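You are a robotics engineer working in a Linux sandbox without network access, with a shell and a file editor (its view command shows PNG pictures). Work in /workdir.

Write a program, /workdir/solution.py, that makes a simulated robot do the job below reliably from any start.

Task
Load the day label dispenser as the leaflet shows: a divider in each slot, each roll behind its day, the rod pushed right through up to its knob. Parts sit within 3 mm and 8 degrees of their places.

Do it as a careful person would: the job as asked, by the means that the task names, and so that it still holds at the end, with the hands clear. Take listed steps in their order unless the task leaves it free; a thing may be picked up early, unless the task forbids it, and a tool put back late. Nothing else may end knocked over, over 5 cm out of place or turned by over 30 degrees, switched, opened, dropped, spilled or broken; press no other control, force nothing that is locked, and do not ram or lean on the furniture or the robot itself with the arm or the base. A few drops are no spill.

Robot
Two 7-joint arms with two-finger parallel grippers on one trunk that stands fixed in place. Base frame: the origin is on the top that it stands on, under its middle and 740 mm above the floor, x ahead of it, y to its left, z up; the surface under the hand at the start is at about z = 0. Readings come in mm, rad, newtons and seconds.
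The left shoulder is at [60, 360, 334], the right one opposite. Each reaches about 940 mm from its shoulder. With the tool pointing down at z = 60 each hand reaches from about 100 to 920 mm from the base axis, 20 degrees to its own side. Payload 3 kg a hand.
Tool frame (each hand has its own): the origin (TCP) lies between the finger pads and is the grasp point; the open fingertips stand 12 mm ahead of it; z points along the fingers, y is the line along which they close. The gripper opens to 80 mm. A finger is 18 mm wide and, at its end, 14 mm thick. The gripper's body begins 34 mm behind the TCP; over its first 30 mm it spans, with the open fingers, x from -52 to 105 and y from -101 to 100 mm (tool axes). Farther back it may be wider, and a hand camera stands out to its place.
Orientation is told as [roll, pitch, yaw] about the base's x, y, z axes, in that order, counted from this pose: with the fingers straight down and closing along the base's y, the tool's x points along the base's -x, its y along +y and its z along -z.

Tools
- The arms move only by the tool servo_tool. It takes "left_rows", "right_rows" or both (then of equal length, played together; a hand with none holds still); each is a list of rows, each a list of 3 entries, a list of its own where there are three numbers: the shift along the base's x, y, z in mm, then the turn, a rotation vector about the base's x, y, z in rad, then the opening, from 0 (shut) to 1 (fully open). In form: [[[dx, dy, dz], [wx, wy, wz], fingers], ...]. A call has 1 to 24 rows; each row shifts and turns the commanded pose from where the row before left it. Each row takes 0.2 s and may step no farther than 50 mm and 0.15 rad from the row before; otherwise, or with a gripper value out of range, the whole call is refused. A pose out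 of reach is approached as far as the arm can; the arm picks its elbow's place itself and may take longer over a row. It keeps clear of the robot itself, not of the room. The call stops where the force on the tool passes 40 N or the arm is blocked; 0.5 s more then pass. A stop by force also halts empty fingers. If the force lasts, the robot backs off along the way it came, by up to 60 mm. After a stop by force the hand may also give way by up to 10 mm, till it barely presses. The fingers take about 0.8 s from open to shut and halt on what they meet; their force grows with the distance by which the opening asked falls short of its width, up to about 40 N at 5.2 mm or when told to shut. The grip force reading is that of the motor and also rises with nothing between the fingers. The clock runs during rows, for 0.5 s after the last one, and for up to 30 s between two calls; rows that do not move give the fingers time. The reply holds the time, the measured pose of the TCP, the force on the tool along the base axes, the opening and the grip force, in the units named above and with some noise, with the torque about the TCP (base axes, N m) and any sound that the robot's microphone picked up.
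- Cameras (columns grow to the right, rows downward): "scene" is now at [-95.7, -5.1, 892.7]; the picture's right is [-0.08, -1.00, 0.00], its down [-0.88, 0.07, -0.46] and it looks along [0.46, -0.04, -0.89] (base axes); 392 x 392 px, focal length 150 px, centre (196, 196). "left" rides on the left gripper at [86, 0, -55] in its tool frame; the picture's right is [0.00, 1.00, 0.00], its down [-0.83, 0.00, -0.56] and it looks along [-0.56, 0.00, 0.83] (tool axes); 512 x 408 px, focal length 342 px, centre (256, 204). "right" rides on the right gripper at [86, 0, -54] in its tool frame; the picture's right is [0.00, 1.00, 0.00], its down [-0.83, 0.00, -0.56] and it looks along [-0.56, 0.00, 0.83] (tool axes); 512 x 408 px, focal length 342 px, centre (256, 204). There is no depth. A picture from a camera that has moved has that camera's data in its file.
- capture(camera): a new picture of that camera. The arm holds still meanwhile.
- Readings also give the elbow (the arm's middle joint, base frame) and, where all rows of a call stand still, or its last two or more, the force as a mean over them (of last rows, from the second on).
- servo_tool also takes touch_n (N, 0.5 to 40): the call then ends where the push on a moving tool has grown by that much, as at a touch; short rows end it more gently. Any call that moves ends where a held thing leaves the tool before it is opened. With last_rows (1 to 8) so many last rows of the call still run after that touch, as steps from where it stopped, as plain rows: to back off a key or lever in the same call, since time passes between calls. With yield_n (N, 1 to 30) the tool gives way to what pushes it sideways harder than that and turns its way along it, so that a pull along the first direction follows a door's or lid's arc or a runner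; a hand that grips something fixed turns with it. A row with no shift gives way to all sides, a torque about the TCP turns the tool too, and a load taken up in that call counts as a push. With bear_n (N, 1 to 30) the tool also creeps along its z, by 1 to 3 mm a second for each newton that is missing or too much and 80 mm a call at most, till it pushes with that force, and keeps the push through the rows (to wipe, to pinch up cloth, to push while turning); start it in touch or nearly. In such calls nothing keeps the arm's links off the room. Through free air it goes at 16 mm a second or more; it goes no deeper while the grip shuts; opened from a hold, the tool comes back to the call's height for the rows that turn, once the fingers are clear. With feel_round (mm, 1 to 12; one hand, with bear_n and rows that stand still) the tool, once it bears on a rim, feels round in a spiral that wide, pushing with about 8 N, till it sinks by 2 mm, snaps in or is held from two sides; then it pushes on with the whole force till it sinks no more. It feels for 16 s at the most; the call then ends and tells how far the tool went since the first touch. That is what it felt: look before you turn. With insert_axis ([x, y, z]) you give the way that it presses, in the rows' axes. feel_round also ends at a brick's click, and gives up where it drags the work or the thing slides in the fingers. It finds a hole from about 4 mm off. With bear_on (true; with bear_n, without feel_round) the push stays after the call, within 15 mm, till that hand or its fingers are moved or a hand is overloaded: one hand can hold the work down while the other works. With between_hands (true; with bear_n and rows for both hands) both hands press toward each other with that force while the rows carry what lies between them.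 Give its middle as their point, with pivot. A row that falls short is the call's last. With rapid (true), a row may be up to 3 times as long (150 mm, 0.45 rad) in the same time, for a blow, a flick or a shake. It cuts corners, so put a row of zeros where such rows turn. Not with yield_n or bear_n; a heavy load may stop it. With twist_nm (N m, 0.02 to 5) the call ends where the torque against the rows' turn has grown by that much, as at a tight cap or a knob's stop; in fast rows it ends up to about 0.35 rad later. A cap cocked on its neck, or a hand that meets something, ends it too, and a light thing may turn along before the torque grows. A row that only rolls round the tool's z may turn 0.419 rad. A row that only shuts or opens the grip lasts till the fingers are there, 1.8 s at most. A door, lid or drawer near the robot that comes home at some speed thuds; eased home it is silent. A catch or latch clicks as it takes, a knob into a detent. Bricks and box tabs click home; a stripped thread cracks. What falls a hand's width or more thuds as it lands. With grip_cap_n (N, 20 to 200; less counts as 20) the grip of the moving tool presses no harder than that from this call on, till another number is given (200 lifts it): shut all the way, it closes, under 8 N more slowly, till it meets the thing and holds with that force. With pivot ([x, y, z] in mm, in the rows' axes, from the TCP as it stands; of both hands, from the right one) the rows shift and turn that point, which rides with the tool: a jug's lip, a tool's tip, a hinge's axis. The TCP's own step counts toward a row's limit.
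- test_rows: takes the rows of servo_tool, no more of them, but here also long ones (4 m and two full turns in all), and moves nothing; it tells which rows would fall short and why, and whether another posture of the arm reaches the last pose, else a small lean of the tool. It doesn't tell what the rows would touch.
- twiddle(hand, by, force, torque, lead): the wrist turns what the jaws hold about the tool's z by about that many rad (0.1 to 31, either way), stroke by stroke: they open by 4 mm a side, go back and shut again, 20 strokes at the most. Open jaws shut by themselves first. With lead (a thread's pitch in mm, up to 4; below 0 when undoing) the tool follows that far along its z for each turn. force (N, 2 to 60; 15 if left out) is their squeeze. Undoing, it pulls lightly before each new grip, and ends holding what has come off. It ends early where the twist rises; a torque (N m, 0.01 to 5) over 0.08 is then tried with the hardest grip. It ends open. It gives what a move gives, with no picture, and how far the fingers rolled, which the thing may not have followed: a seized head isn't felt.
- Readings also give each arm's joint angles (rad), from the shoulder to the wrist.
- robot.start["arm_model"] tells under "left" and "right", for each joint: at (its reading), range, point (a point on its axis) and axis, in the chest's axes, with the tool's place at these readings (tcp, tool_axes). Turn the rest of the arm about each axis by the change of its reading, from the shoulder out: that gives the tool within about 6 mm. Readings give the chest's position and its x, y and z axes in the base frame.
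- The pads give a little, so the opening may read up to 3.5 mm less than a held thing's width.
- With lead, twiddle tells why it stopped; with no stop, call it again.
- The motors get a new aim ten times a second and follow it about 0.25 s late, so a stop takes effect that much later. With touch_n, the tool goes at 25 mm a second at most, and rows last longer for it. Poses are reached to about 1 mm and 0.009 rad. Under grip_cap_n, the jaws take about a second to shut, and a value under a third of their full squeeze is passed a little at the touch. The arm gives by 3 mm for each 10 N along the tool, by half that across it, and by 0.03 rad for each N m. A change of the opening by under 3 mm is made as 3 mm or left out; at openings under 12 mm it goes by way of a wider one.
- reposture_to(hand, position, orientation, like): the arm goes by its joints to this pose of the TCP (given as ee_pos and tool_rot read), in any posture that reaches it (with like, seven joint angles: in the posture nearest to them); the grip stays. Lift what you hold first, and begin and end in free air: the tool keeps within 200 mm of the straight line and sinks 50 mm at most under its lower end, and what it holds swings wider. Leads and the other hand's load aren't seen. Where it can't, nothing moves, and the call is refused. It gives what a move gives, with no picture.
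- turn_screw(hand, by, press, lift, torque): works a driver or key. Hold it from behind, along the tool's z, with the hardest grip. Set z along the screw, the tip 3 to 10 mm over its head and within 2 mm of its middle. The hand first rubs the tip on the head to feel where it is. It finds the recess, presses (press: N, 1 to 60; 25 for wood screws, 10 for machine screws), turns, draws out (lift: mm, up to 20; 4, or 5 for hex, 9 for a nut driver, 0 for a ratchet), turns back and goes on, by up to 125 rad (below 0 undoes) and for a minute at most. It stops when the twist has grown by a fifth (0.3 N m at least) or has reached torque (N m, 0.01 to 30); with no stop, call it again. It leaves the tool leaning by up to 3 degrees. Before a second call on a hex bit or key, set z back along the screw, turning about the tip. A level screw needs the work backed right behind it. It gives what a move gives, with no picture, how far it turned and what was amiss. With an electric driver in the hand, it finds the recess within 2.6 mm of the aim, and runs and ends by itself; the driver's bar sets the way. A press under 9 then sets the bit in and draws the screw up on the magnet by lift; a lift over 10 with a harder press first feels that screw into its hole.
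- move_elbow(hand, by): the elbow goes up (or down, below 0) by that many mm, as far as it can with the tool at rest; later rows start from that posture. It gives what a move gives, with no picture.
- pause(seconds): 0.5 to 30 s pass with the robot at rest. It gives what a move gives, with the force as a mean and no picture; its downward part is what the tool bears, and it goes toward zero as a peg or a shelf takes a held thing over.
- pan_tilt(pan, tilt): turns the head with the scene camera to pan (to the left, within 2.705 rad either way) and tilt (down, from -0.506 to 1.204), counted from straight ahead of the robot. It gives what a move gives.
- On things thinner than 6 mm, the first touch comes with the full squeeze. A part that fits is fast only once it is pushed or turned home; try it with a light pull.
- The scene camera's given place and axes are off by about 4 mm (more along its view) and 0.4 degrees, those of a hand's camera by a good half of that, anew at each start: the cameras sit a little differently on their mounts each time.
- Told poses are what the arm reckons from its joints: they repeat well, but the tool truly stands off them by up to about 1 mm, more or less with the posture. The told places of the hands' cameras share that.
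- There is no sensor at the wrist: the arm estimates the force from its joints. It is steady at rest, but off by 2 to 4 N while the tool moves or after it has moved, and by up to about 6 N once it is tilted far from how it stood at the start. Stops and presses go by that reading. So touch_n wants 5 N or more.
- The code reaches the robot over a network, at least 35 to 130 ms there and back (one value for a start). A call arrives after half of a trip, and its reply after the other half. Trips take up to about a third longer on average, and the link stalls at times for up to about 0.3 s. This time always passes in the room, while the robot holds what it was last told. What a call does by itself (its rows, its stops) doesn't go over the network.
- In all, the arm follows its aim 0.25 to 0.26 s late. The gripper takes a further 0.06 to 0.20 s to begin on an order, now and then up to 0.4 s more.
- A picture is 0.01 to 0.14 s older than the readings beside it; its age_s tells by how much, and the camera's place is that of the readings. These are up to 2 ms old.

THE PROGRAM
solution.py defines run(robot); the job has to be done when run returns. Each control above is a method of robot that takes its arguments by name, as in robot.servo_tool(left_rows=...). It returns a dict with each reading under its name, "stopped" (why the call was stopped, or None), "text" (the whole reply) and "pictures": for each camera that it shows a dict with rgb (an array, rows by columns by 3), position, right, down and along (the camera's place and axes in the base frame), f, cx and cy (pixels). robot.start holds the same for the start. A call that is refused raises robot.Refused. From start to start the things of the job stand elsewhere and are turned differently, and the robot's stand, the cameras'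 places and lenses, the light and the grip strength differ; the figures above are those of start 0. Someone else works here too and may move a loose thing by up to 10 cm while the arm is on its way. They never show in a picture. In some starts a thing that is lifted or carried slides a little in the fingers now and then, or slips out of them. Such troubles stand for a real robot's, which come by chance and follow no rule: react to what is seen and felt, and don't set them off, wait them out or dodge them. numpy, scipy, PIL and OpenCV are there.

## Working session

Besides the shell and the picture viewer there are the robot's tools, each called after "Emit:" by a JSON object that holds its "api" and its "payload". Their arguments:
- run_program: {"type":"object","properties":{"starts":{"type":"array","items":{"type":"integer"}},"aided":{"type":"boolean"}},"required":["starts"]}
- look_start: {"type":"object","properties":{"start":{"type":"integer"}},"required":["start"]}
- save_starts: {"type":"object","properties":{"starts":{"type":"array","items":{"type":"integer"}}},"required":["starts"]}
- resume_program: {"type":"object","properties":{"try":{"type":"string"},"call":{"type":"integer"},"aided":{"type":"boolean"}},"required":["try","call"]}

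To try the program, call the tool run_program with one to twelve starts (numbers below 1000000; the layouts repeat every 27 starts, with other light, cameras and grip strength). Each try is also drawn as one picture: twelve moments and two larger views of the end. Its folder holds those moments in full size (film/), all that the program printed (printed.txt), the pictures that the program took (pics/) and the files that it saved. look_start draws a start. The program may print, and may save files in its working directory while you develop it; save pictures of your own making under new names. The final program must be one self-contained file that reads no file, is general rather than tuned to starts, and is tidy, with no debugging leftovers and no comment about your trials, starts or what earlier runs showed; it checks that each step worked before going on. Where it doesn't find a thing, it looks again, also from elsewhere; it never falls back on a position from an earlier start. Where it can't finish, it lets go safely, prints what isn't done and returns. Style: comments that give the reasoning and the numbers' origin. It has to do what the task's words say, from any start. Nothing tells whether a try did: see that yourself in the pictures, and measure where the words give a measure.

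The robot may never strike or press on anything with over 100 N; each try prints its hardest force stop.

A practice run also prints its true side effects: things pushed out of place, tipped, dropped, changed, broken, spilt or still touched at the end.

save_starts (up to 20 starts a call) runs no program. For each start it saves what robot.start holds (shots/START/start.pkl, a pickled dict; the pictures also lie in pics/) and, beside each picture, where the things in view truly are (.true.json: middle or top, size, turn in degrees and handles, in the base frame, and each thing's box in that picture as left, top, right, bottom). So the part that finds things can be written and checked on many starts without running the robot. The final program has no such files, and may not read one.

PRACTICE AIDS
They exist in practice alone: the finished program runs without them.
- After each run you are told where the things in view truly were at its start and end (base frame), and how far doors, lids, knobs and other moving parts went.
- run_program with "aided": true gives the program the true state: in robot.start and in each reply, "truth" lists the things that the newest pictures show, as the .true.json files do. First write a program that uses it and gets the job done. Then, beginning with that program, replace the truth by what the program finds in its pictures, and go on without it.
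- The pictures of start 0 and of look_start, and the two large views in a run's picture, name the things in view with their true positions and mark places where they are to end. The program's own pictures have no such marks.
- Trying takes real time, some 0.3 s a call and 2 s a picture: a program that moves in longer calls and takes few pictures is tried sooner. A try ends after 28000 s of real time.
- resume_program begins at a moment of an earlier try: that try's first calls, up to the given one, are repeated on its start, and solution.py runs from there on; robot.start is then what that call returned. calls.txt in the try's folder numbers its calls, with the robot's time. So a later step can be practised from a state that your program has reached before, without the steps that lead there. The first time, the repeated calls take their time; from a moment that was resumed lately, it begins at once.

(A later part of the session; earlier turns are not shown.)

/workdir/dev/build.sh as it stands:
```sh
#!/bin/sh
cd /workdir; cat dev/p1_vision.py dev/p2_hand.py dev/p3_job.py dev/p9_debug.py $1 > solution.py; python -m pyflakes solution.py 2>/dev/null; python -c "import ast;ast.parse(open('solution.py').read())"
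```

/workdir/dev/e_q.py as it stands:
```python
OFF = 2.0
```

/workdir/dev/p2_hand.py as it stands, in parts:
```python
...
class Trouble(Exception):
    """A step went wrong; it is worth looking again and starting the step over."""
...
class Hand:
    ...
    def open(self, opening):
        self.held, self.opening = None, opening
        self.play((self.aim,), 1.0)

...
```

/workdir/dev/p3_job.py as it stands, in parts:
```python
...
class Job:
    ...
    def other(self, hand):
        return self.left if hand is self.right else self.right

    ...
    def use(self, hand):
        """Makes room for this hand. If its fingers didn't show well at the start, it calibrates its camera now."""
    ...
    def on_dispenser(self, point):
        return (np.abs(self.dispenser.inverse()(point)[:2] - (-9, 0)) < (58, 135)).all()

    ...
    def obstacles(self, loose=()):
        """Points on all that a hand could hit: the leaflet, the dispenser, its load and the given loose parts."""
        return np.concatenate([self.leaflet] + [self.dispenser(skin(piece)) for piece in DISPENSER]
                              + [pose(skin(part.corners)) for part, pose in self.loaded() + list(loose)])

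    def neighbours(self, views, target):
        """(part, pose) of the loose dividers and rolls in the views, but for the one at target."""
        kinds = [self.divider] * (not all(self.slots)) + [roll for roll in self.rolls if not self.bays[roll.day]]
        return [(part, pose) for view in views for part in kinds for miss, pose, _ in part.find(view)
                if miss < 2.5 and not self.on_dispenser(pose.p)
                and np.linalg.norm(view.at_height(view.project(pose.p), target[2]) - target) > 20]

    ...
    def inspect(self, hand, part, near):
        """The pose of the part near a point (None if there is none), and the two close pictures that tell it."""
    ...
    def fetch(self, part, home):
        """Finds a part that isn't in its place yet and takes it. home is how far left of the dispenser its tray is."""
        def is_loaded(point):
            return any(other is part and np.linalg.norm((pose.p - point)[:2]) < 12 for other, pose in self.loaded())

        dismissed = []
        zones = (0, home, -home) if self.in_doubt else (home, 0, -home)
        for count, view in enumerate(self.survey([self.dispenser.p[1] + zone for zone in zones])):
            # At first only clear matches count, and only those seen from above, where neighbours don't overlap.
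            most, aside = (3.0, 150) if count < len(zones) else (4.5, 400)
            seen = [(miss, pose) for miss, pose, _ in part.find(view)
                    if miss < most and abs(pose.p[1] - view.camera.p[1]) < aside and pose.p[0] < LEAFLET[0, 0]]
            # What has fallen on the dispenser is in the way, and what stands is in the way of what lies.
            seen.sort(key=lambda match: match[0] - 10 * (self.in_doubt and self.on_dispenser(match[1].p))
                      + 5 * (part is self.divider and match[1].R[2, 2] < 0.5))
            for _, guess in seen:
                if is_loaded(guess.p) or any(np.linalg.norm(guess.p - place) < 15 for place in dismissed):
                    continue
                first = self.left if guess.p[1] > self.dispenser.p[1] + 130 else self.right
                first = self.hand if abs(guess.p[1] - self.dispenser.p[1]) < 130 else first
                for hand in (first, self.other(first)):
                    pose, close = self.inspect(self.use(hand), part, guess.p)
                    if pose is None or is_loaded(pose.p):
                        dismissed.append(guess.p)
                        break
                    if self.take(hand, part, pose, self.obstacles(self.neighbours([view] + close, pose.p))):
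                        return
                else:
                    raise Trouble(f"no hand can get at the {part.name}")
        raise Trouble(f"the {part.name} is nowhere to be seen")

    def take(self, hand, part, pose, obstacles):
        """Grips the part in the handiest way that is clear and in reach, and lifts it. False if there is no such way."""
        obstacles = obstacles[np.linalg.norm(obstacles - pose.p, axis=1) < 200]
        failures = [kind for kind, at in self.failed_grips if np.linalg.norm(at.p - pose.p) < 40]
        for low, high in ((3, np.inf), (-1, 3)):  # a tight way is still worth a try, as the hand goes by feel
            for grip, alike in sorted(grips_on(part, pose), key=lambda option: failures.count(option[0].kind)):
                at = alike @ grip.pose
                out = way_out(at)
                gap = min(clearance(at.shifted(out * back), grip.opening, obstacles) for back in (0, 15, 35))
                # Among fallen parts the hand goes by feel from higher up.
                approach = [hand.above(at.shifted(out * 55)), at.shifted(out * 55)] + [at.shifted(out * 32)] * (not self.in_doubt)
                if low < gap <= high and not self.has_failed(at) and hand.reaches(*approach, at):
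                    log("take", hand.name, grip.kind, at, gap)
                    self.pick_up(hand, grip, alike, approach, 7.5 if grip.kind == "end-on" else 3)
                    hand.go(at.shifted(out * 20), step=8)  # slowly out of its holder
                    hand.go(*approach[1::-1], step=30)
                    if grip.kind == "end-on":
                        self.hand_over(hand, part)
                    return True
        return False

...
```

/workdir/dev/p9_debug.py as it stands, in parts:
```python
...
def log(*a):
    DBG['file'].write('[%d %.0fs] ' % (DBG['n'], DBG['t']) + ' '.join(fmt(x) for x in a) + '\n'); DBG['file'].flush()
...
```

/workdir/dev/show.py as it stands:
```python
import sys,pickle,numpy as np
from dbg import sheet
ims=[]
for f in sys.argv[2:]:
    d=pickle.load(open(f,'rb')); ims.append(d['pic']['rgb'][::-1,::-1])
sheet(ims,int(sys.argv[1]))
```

```bash
cd /workdir && for s in 2 7 10; do echo == $s; grep -v "dispenser <\|slot [0-9]\|felt\|as much as was asked" runs/030_start$s/log.txt | sed 's/hand would fall short//; s/(row [0-9]*: the arm//' | cut -c1-130 | awk '!/TROUBLE no hand/ || ++n<3 {if(n<2)print}' | tail -42; grep "TRUE roll div" runs/030_start$s/log.txt; done
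```

```text
== 2
[13 14s] inspect divider <[ 231.78 -344.89   46.85] [ 0.    0.   -0.15]> 0.69
[14 14s] take right faces <[ 231.78 -344.89   58.85] [  -0.2  -148.49   -0.06]> 13.54
[21 28s] held <[ 0.18 -0.37  0.  ] [-0.    0.   -0.01]> 0.89
[24 33s] divider in 0 0 3.96
[39 45s] inspect divider <[ 346.93 -344.77   47.32] [ 0.88  0.28 -0.06]> 0.79
[40 45s] take right faces <[ 346.99 -344.95   59.32] [   0.25 -148.21   -1.16]> 13.31
[47 57s] held <[ 0.08 -0.64  0.  ] [ 0.    0.   -0.34]> 0.90
[51 63s] divider in 1 0 4.38
[66 75s] inspect divider <[ 231.93 -394.43   46.73] [  0.44  -1.28 179.95]> 0.76
[67 75s] take right faces <[ 231.99 -394.6    58.73] [   0.24 -148.21   -1.07]> 24.40
[73 86s] INJECTED DROP at [ 284.6 -200.   133.6]
[74 86s] TROUBLE the part slipped out of the fingers
[89 98s] inspect divider <[ 261.19 -243.72   25.7 ] [ 60.7   64.68 105.73]> 0.73
[96 109s] inspect divider <[ 263.21 -244.69   26.78] [ 59.75  63.62 105.96]> 0.78
[96 109s] TROUBLE no hand can get at the divider
[112 130s] inspect divider <[ 261.38 -244.35   27.37] [ 60.26  63.8  106.2 ]> 0.75
[119 142s] inspect divider <[ 263.04 -244.65   26.59] [-54.81  51.14 -46.07]> 0.79
[328 422s]   TRUE roll divider [ -67.1 -199.5   36. ] 4.00 0
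[328 422s]   TRUE roll divider [ 0.3 82.8 37. ] 0.00 0
[328 422s]   TRUE roll divider [ -48.5 -151.1   22. ] -18.00 75
[328 422s]   TRUE roll divider [  47.7 -192.5   36. ] 4.00 0
[328 422s]   TRUE roll divider [-0.3 49.7 37. ] 0.00 0
[328 422s]   TRUE roll divider [  54.6 -292.3   36. ] 4.00 0
== 7
[219 248s] divider in 1 0 3.15
[234 261s] inspect divider <[ 231.36 -394.92   46.8 ] [  0.     0.   179.81]> 0.68
[235 261s] take right faces <[ 231.36 -394.92   58.8 ] [  -0.25 -148.49   -0.07]> 39.82
[241 272s] INJECTED DROP at [ 257.3 -317.9  134. ]
[242 273s] TROUBLE the part slipped out of the fingers
[260 289s] inspect divider <[ 346.44 -395.31   46.78] [ 0.    0.   -0.31]> 0.69
[261 289s] take right faces <[ 346.44 -395.31   58.78] [  -0.4  -148.49   -0.11]> 23.06
[267 303s] INJECTED DROP at [ 311.8 -119.3  132.5]
[268 304s] TROUBLE the part slipped out of the fingers
[283 316s] inspect divider <[ 295.93 -125.35   32.75] [-87.9  -22.71  22.71]> 0.95
[290 329s] inspect divider <[ 297.78 -125.12   33.18] [-87.88 -22.84  22.84]> 0.97
[291 329s] take left end-on <[ 311.41 -149.58   41.18] [-155.21   91.17    0.  ]> -0.99
[301 356s]    off left [-3.   3.4 -0.7] [ 0.     0.001 -0.001]
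[301 356s] held <[ 1.18 -1.2   2.17] [-1.52 -0.49 -0.03]> 0.83
[304 360s] hand over <[1.43 0.1  0.  ] [-1.07  0.   -0.46]> 0.82
[312 374s] held <[-0.23 -0.14  0.  ] [ 0.   -0.    0.05]> 0.92
[314 378s] divider in 2 0 1.09
[329 392s] inspect divider <[ 346.37 -295.09   46.95] [ 0.    0.   -0.32]> 0.69
[330 392s] take right faces <[ 346.37 -295.09   58.95] [  -0.41 -148.49   -0.12]> 36.37
[337 404s] held <[0.22 0.32 0.  ] [ 0.   -0.   -0.02]> 0.93
[341 410s] divider in 3 0 4.05
[356 423s] inspect divider <[ 250.27 -311.77   19.14] [-90.   -0.9   0.9]> 0.95
[357 423s]    test right : row 7, 8, 9, 10, 11, 12  would meet the robot's body; short by 2.0 mm and 0.14 rad; no clear posture re
[358 423s]    test right : row 8, 9, 10, 11, 12  would meet the robot's body; short by 4.0 mm and 0.175 rad; no clear posture reac
[359 423s]    test right : row 8, 9, 10, 11, 12  would meet the robot's body; short by 2.0 mm and 0.227 rad; no clear posture reac
[362 428s]    test left : row 15  would meet the other arm; short by 38.0 mm and 0.0 rad; no clear posture reaches the last pose f
[363 428s]    test left : row 14, 15  is stretched; short by 23.0 mm and 0.0 rad; no clear posture reaches the last pose from here
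[366 434s]    off left [ 1.4 -2.9  0. ] [ 0.001  0.006 -0.003]
[368 436s] inspect divider <[ 251.31 -312.12   19.09] [-90.  -1.   1.]> 0.93
[369 436s]    test left : row 8, 9, 10, 11, 12, 13, 14, 15, 16, 17, 18, 19, 20  would meet the other arm; short by 2.0 mm and 0.20
[370 436s]    test left : row 18, 19, 20  would meet the robot's body; short by 36.0 mm and 0.0 rad; no clear posture reaches the 
[371 436s]    test left : row 6, 7, 8, 9, 10, 11, 12, 13, 14, 15, 16, 17, 18, 19, 20  would meet the other arm; short by 2.0 mm an
[371 436s] TROUBLE no hand can get at the divider
[388 457s] inspect divider <[ 250.34 -311.86   18.87] [-90.    -0.97   0.97]> 0.96
[389 457s]    test right : row 7, 8, 9, 10, 11  would meet the robot's body; short by 3.0 mm and 0.192 rad; no clear posture reach
[390 457s]    test right : row 8, 9, 10, 11  would meet the robot's body; short by 5.0 mm and 0.209 rad; no clear posture reaches 
[391 457s]    test right : row 7, 8, 9, 10, 11  would meet the robot's body; short by 0.0 mm and 0.07 rad; no clear posture reache
[394 463s]    test left : row 15  would meet the other arm; short by 39.0 mm and 0.0 rad; no clear posture reaches the last pose f
[399 470s] inspect divider <[ 251.44 -312.14   19.01] [-89.99  -1.14   1.14]> 0.86
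[400 470s]    test left : row 3, 4, 5, 6, 7, 8, 9, 10, 11, 12, 13, 14, 15, 16, 17, 18, 19  would meet the other arm; short by 1.0 
[401 470s]    test left : row 18, 19  would meet the robot's body; short by 38.0 mm and 0.0 rad; no clear posture reaches the last
[402 470s]    test left : row 2, 3, 4, 5, 6, 7, 8, 9, 10, 11, 12, 13, 14, 15, 16, 17, 18, 19  would meet the other arm; short by 0
[766 848s]   TRUE roll divider [-0.8 49.4 37. ] 0.00 0
[766 848s]   TRUE roll divider [-130.8   -0.1   27. ] -3.00 114
[766 848s]   TRUE roll divider [ -84.7 -215.4   18. ] 54.00 90
[766 848s]   TRUE roll divider [ -0.8 -16.1  37. ] 0.00 0
[766 848s]   TRUE roll divider [-0.8 82.6 37. ] 0.00 0
[766 848s]   TRUE roll divider [-0.9 16.1 37. ] 180.00 0
== 10
[14 16s] inspect divider <[ 231.21 -294.83   46.64] [  0.     0.   179.72]> 0.69
[15 16s] take right faces <[ 231.21 -294.83   58.64] [  -0.37 -148.49   -0.1 ]> 13.36
[22 29s] held <[-0.35 -0.55  0.  ] [ 0.   -0.   -1.03]> 0.54
[23 30s] INJECTED DROP at [321.4  -8.5  99. ]
[24 31s] TROUBLE the part slipped out of the fingers
[45 49s] inspect divider <[ 346.24 -344.83   46.65] [  0.     0.   179.98]> 0.68
[46 49s] take right faces <[ 346.24 -344.83   58.65] [  -0.02 -148.49   -0.01]> 13.65
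[52 63s] INJECTED DROP at [322.8  -9.5 134.8]
[53 64s] TROUBLE the part slipped out of the fingers
[70 77s] inspect divider <[329.33 -56.19  31.38] [ -17.67  118.05 -132.84]> 0.74
[77 90s] inspect divider <[331.55 -56.55  32.95] [89.82  6.55  6.54]> 0.89
[77 90s] TROUBLE no hand can get at the divider
[94 107s] inspect divider <[331.61 -56.59  32.71] [88.8  7.   6.3]> 0.88
[101 119s] inspect divider <[329.26 -56.13  33.17] [89.83  6.53  6.53]> 0.92
[102 119s] take right end-on <[325.22 -28.42  41.17] [117.72 136.17  -0.  ]> -0.95
[105 133s]    ! ['stopped in row 1 (right hand): the force on the tool passed its limit at 40 N (the reading'] [-0.2, 1.2, 2.7] [3
[107 135s] TROUBLE the fingers missed the part
[124 151s] inspect divider <[329.35 -55.58  33.13] [89.83  6.54  6.54]> 0.92
[131 163s] inspect divider <[331.74 -56.23  32.9 ] [89.83  6.51  6.51]> 0.90
[301 372s]   TRUE roll divider [-3.6 83.9 48. ] 1.00 31
[301 372s]   TRUE roll divider [-121.7 -245.1   36. ] -5.00 0
[301 372s]   TRUE roll divider [-126.  -294.9   36. ] -5.00 0
[301 372s]   TRUE roll divider [  -2.8 -205.3   36. ] -5.00 0
[301 372s]   TRUE roll divider [ 0.9 43.3 32. ] 141.00 90
[301 372s]   TRUE roll divider [ -11.5 -304.9   36. ] -5.00 0
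```

```bash
cd /workdir && grep -v "dispenser <\|slot [0-9]\|felt" runs/030_start7/log.txt | sed 's/hand would fall short//; s/(row [0-9]*: the arm//; s/(right hand): the force on the tool changed by as much as was asked; the//' | cut -c1-130 | sed -n 1,75p | awk 'NR<30 || /divider in|held|TROUBLE|inspect|take/' | head -60; cd dev; python show.py 3 ../runs/030_start2/v089.pkl ../runs/030_start10/v070.pkl ../runs/030_start10/v022.pkl ../runs/030_start7/v356.pkl $(ls ../runs/030_start7/v04*.pkl | tail -2)
```

```text
[15 18s] inspect divider <[ 231.48 -344.87   46.18] [ 0.88  0.01 -0.17]> 0.77
[16 18s] take right faces <[ 231.48 -345.06   58.18] [   0.11 -148.47   -1.2 ]> 13.58
[23 32s] held <[0.19 0.85 0.  ] [-0.   -0.   -0.23]> 0.93
[25 35s] INJECTED DROP at [299.  -14.1  90. ]
[27 37s]    ! ['stopped in row 2  '] [-0.8, 0.1, 0.9] [299.2, -13.8, 90.0]
[27 37s] divider in 0 0 33.24
[30 39s] held <[-0.67  1.13  0.  ] [0.   0.   1.69]> 0.42
[32 42s]    ! ['stopped in row 4  '] [0.5, -0.3, -1.8] [296.4, -15.6, 90.3]
[33 43s]    ! ['stopped in row 2  '] [0.4, -1.5, -0.3] [297.3, -15.0, 89.5]
[36 45s] held <[-5.93  1.    0.  ] [0.   0.   0.83]> 0.59
[38 48s]    ! ['stopped in row 4  '] [0.6, 0.4, 0.6] [299.0, -15.6, 89.3]
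[39 49s]    ! ['stopped in row 2  '] [-0.6, -0.8, 0.9] [299.1, -15.1, 89.4]
[42 51s] held <[-3.67  0.16 -0.  ] [ 0.   -0.   -0.34]> 0.51
[44 54s]    ! ['stopped in row 4  '] [-0.2, 0.3, 0.4] [302.8, -16.2, 90.2]
[45 55s]    ! ['stopped in row 2  '] [0.1, 1.9, 0.6] [303.0, -16.5, 90.3]
[48 57s] held <[-2.43  0.01 -0.  ] [0.   0.   0.02]> 0.62
[50 60s]    ! ['stopped in row 4  '] [-1.2, 0.6, -0.1] [306.8, -15.9, 91.0]
[51 61s]    ! ['stopped in row 2  '] [-1.2, 0.2, -0.2] [306.9, -15.6, 91.0]
[54 63s] held <[-2.92  0.01 -0.  ] [-0.    0.    0.33]> 0.51
[56 66s]    ! ['stopped in row 4  '] [-0.4, 1.0, -0.6] [307.7, -13.1, 91.3]
[57 67s]    ! ['stopped in row 2  '] [-0.7, 0.7, 0.0] [308.2, -14.1, 91.5]
[60 69s] held <[-0.86 -0.01  0.  ] [ 0.   -0.   -0.05]> 0.67
[62 72s]    ! ['stopped in row 4  '] [0.0, 3.2, -0.6] [309.9, -15.9, 91.6]
[63 73s]    ! ['stopped in row 2  '] [-1.5, 2.3, 0.5] [309.8, -15.9, 91.6]
[63 73s] TROUBLE the divider doesn't go into its slot
[66 75s] held <[-1.7   0.02 -0.  ] [ 0.   -0.   -1.04]> 0.50
[68 78s]    ! ['stopped in row 4  '] [-0.3, 2.4, -1.6] [315.2, -15.2, 89.7]
[69 79s]    ! ['stopped in row 2  '] [-0.4, 1.5, -0.7] [315.3, -15.5, 90.0]
[69 79s] divider in 0 0 33.43
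[72 81s] held <[ 1.22 -0.1  -0.  ] [ 0.   -0.   -0.13]> 0.47
[78 87s] held <[ 1.02 -0.1   0.  ] [ 0.   -0.   -0.21]> 0.50
[84 93s] held <[ 1.12 -0.11 -0.  ] [ 0.  -0.  -0.2]> 0.44
[90 99s] held <[ 1.31 -0.12  0.  ] [-0.    0.    0.23]> 0.46
[96 105s] held <[ 1.29 -0.13  0.  ] [-0.    0.    0.45]> 0.53
[102 111s] held <[-0.26 -0.07  0.  ] [ 0.   -0.   -0.08]> 0.56
[105 115s] TROUBLE the divider doesn't go into its slot
[108 117s] held <[0.45 0.08 0.  ] [-0.    0.    0.29]> 0.53
[111 122s] divider in 0 0 26.97
[114 123s] held <[-0.38 -0.12  0.  ] [ 0.   -0.   -0.17]> 0.53
[119 131s] divider in 0 1 22.64
[122 133s] held <[ 0.02 -0.3   0.  ] [-0.    0.    0.54]> 0.49
[128 138s] held <[ 0.05 -0.18  0.  ] [-0.    0.    0.21]> 0.45
[134 144s] held <[ 0.2 -0.2  0. ] [-0.    0.    1.73]> 0.44
[140 152s] divider in 0 4 19.62
[143 154s] held <[ 0.02 -0.2   0.  ] [-0.    0.    0.36]> 0.45
[148 162s] divider in 0 5 17.10
[151 164s] held <[ 0.01 -0.18  0.  ] [-0.    0.    1.38]> 0.46
[156 171s] divider in 0 6 16.45
```

View /tmp/a.png

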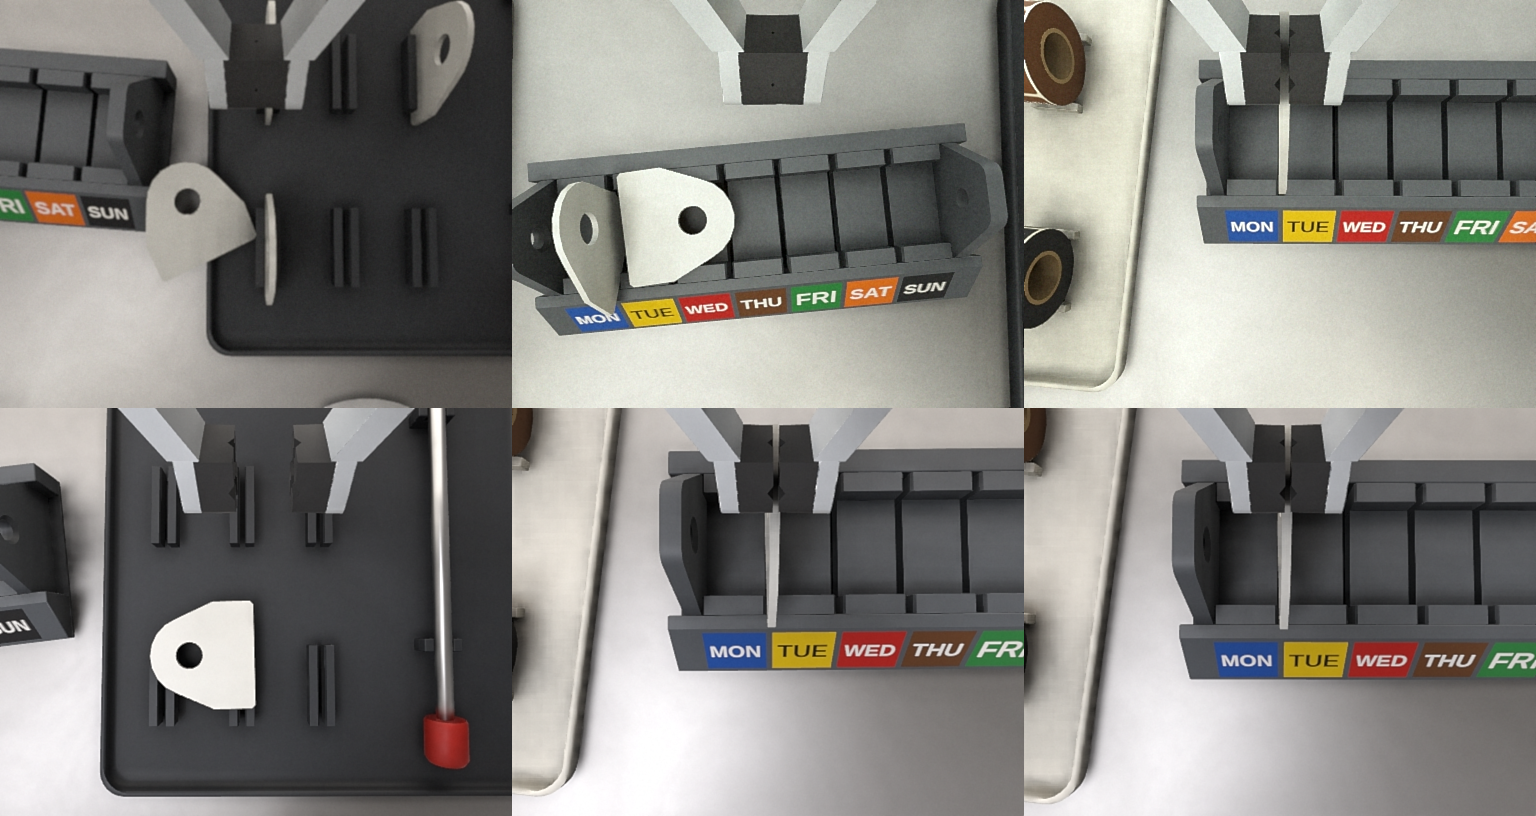

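```bash
cd /workdir && python - <<'E'
import glob,re,numpy as np,os
D=[];Rr=[];drops=[]
for f in sorted(glob.glob('runs/0*/log.txt')):
    L=open(f).read().split('\n'); kind=None; first=False; inj=False; t0=0
    for l in L:
        m=re.match(r'\[(\d+) (\d+)s\] (.*)',l)
        if not m: continue
        b=m[3]
        if b.startswith('inspect'): kind='d' if 'divider' in b else 'r'
        if b.startswith('rod plan'): kind='x'; inj=False
        if b.startswith('take'): first='faces' in b; inj=False
        if b.startswith('felt'): t0=int(m[2])
        if 'INJECTED' in b: inj=True
        if 'left the tool' in b and not inj: drops.append((f[5:16],kind,int(m[2])-t0,b[-30:]))
        mm=re.match(r'held <\[(.*?)\] \[(.*?)\]> ([\d.]+)',b)
        if mm and first and not inj:
            (D if kind=='d' else Rr).append((f[5:16],np.array(mm[1].split(),float),float(mm[3]))); first=False
for name,A in (('div',D),('roll',Rr)):
    P=np.array([a[1] for a in A]); print(name,len(A),P.std(0).round(2))
    print([(a[0],a[1].round(1).tolist(),a[2]) for a in A if np.linalg.norm(a[1]-np.median(P,0))>(1.5 if name=='div' else 3.2)][:20])
for d in drops: print(d)
E
```

```text
div 74 [0.3  0.53 0.  ]
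[]
roll 68 [1.14 0.59 1.02]
[('023_start11', [2.0, 0.3, -2.2], 0.6), ('023_start11', [2.0, 0.3, -2.9], 0.46), ('023_start8/', [2.4, 0.2, -5.9], 0.79)]
('015_start12', None, 186, '1.3, 0.5] [244.2, 302.8, 71.5]')
('016_start8/', None, 227, '.1, -0.3] [370.2, 137.5, 78.5]')
('017_start17', 'x', 118, '0, -0.8] [375.2, -60.5, 342.5]')
('017_start17', 'x', 150, ', -0.7] [354.9, -169.8, 111.6]')
```

```bash
cd /workdir/dev && cat > ed.py <<'E'
def sub(f, old, new):
    s=open(f).read(); assert s.count(old)==1,(f,old,s.count(old)); open(f,'w').write(s.replace(old,new))
def between(f, a, b, new):
    s=open(f).read(); assert s.count(a)==1,(a,s.count(a)); i=s.index(a); j=s.index(b,i); open(f,'w').write(s[:i]+new+s[j:])
E
python - <<'E'
from ed import *
between('p3_job.py','''                for hand in (first, self.other(first)):
                    pose, close''','''    def take(self''','''                dismissed.append(guess.p)
                for hand in (first, self.other(first)):
                    pose, close = self.inspect(self.use(hand), part, guess.p)
                    if pose is None or is_loaded(pose.p):
                        break
                    if self.take(hand, part, pose, self.obstacles(self.neighbours([view] + close, pose.p))):
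                        return
                else:
                    awkward.append(pose)
            if awkward and (self.on_dispenser(awkward[0].p) or count >= len(zones) - 1):
                raise Trouble(f"no hand can get at the {part.name}")
        raise Trouble(f"the {part.name} is nowhere to be seen")

''')
sub('p3_job.py','dismissed = []','dismissed, awkward = [], []')
E
cd .. && sh dev/build.sh dev/e_q.py; cat dev/sum.py
```

```text
import sys,re,glob
import numpy as np
for d in sys.argv[1:]:
    L=open(d+'/log.txt').read().split('\n')
    print('==',d)
    for l in L:
        if re.search(r'TROUBLE|INJECTED|Traceback|Error|hand over|rod shift|passed its limit| take \w+ (tread|end-on)',l): print(' ',l[:140])
    worst=[];rod=None
    for l in L:
        m=re.search(r'TRUE (.*?) \[(.*?)\] (\S+) (\S+)',l)
        if not m: continue
        p=np.array(m[2].split(),float); n=m[1]
        if 'label roll' in n: k='mon tue wed thu fri sat sun'.split().index(n[:3]); worst.append((n[:3],np.linalg.norm(p-(0,(3-k)*33,45))))
        elif 'divider' in n: worst.append(('div',np.linalg.norm([p[0],(p[1]%33)-16.5,p[2]-37])))
        elif 'rod' in n: worst.append(('rod',np.linalg.norm(p-(0,-7,44))))
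    print('  end',L[-2][:12],' '.join('%s %.1f'%w for w in worst))
```

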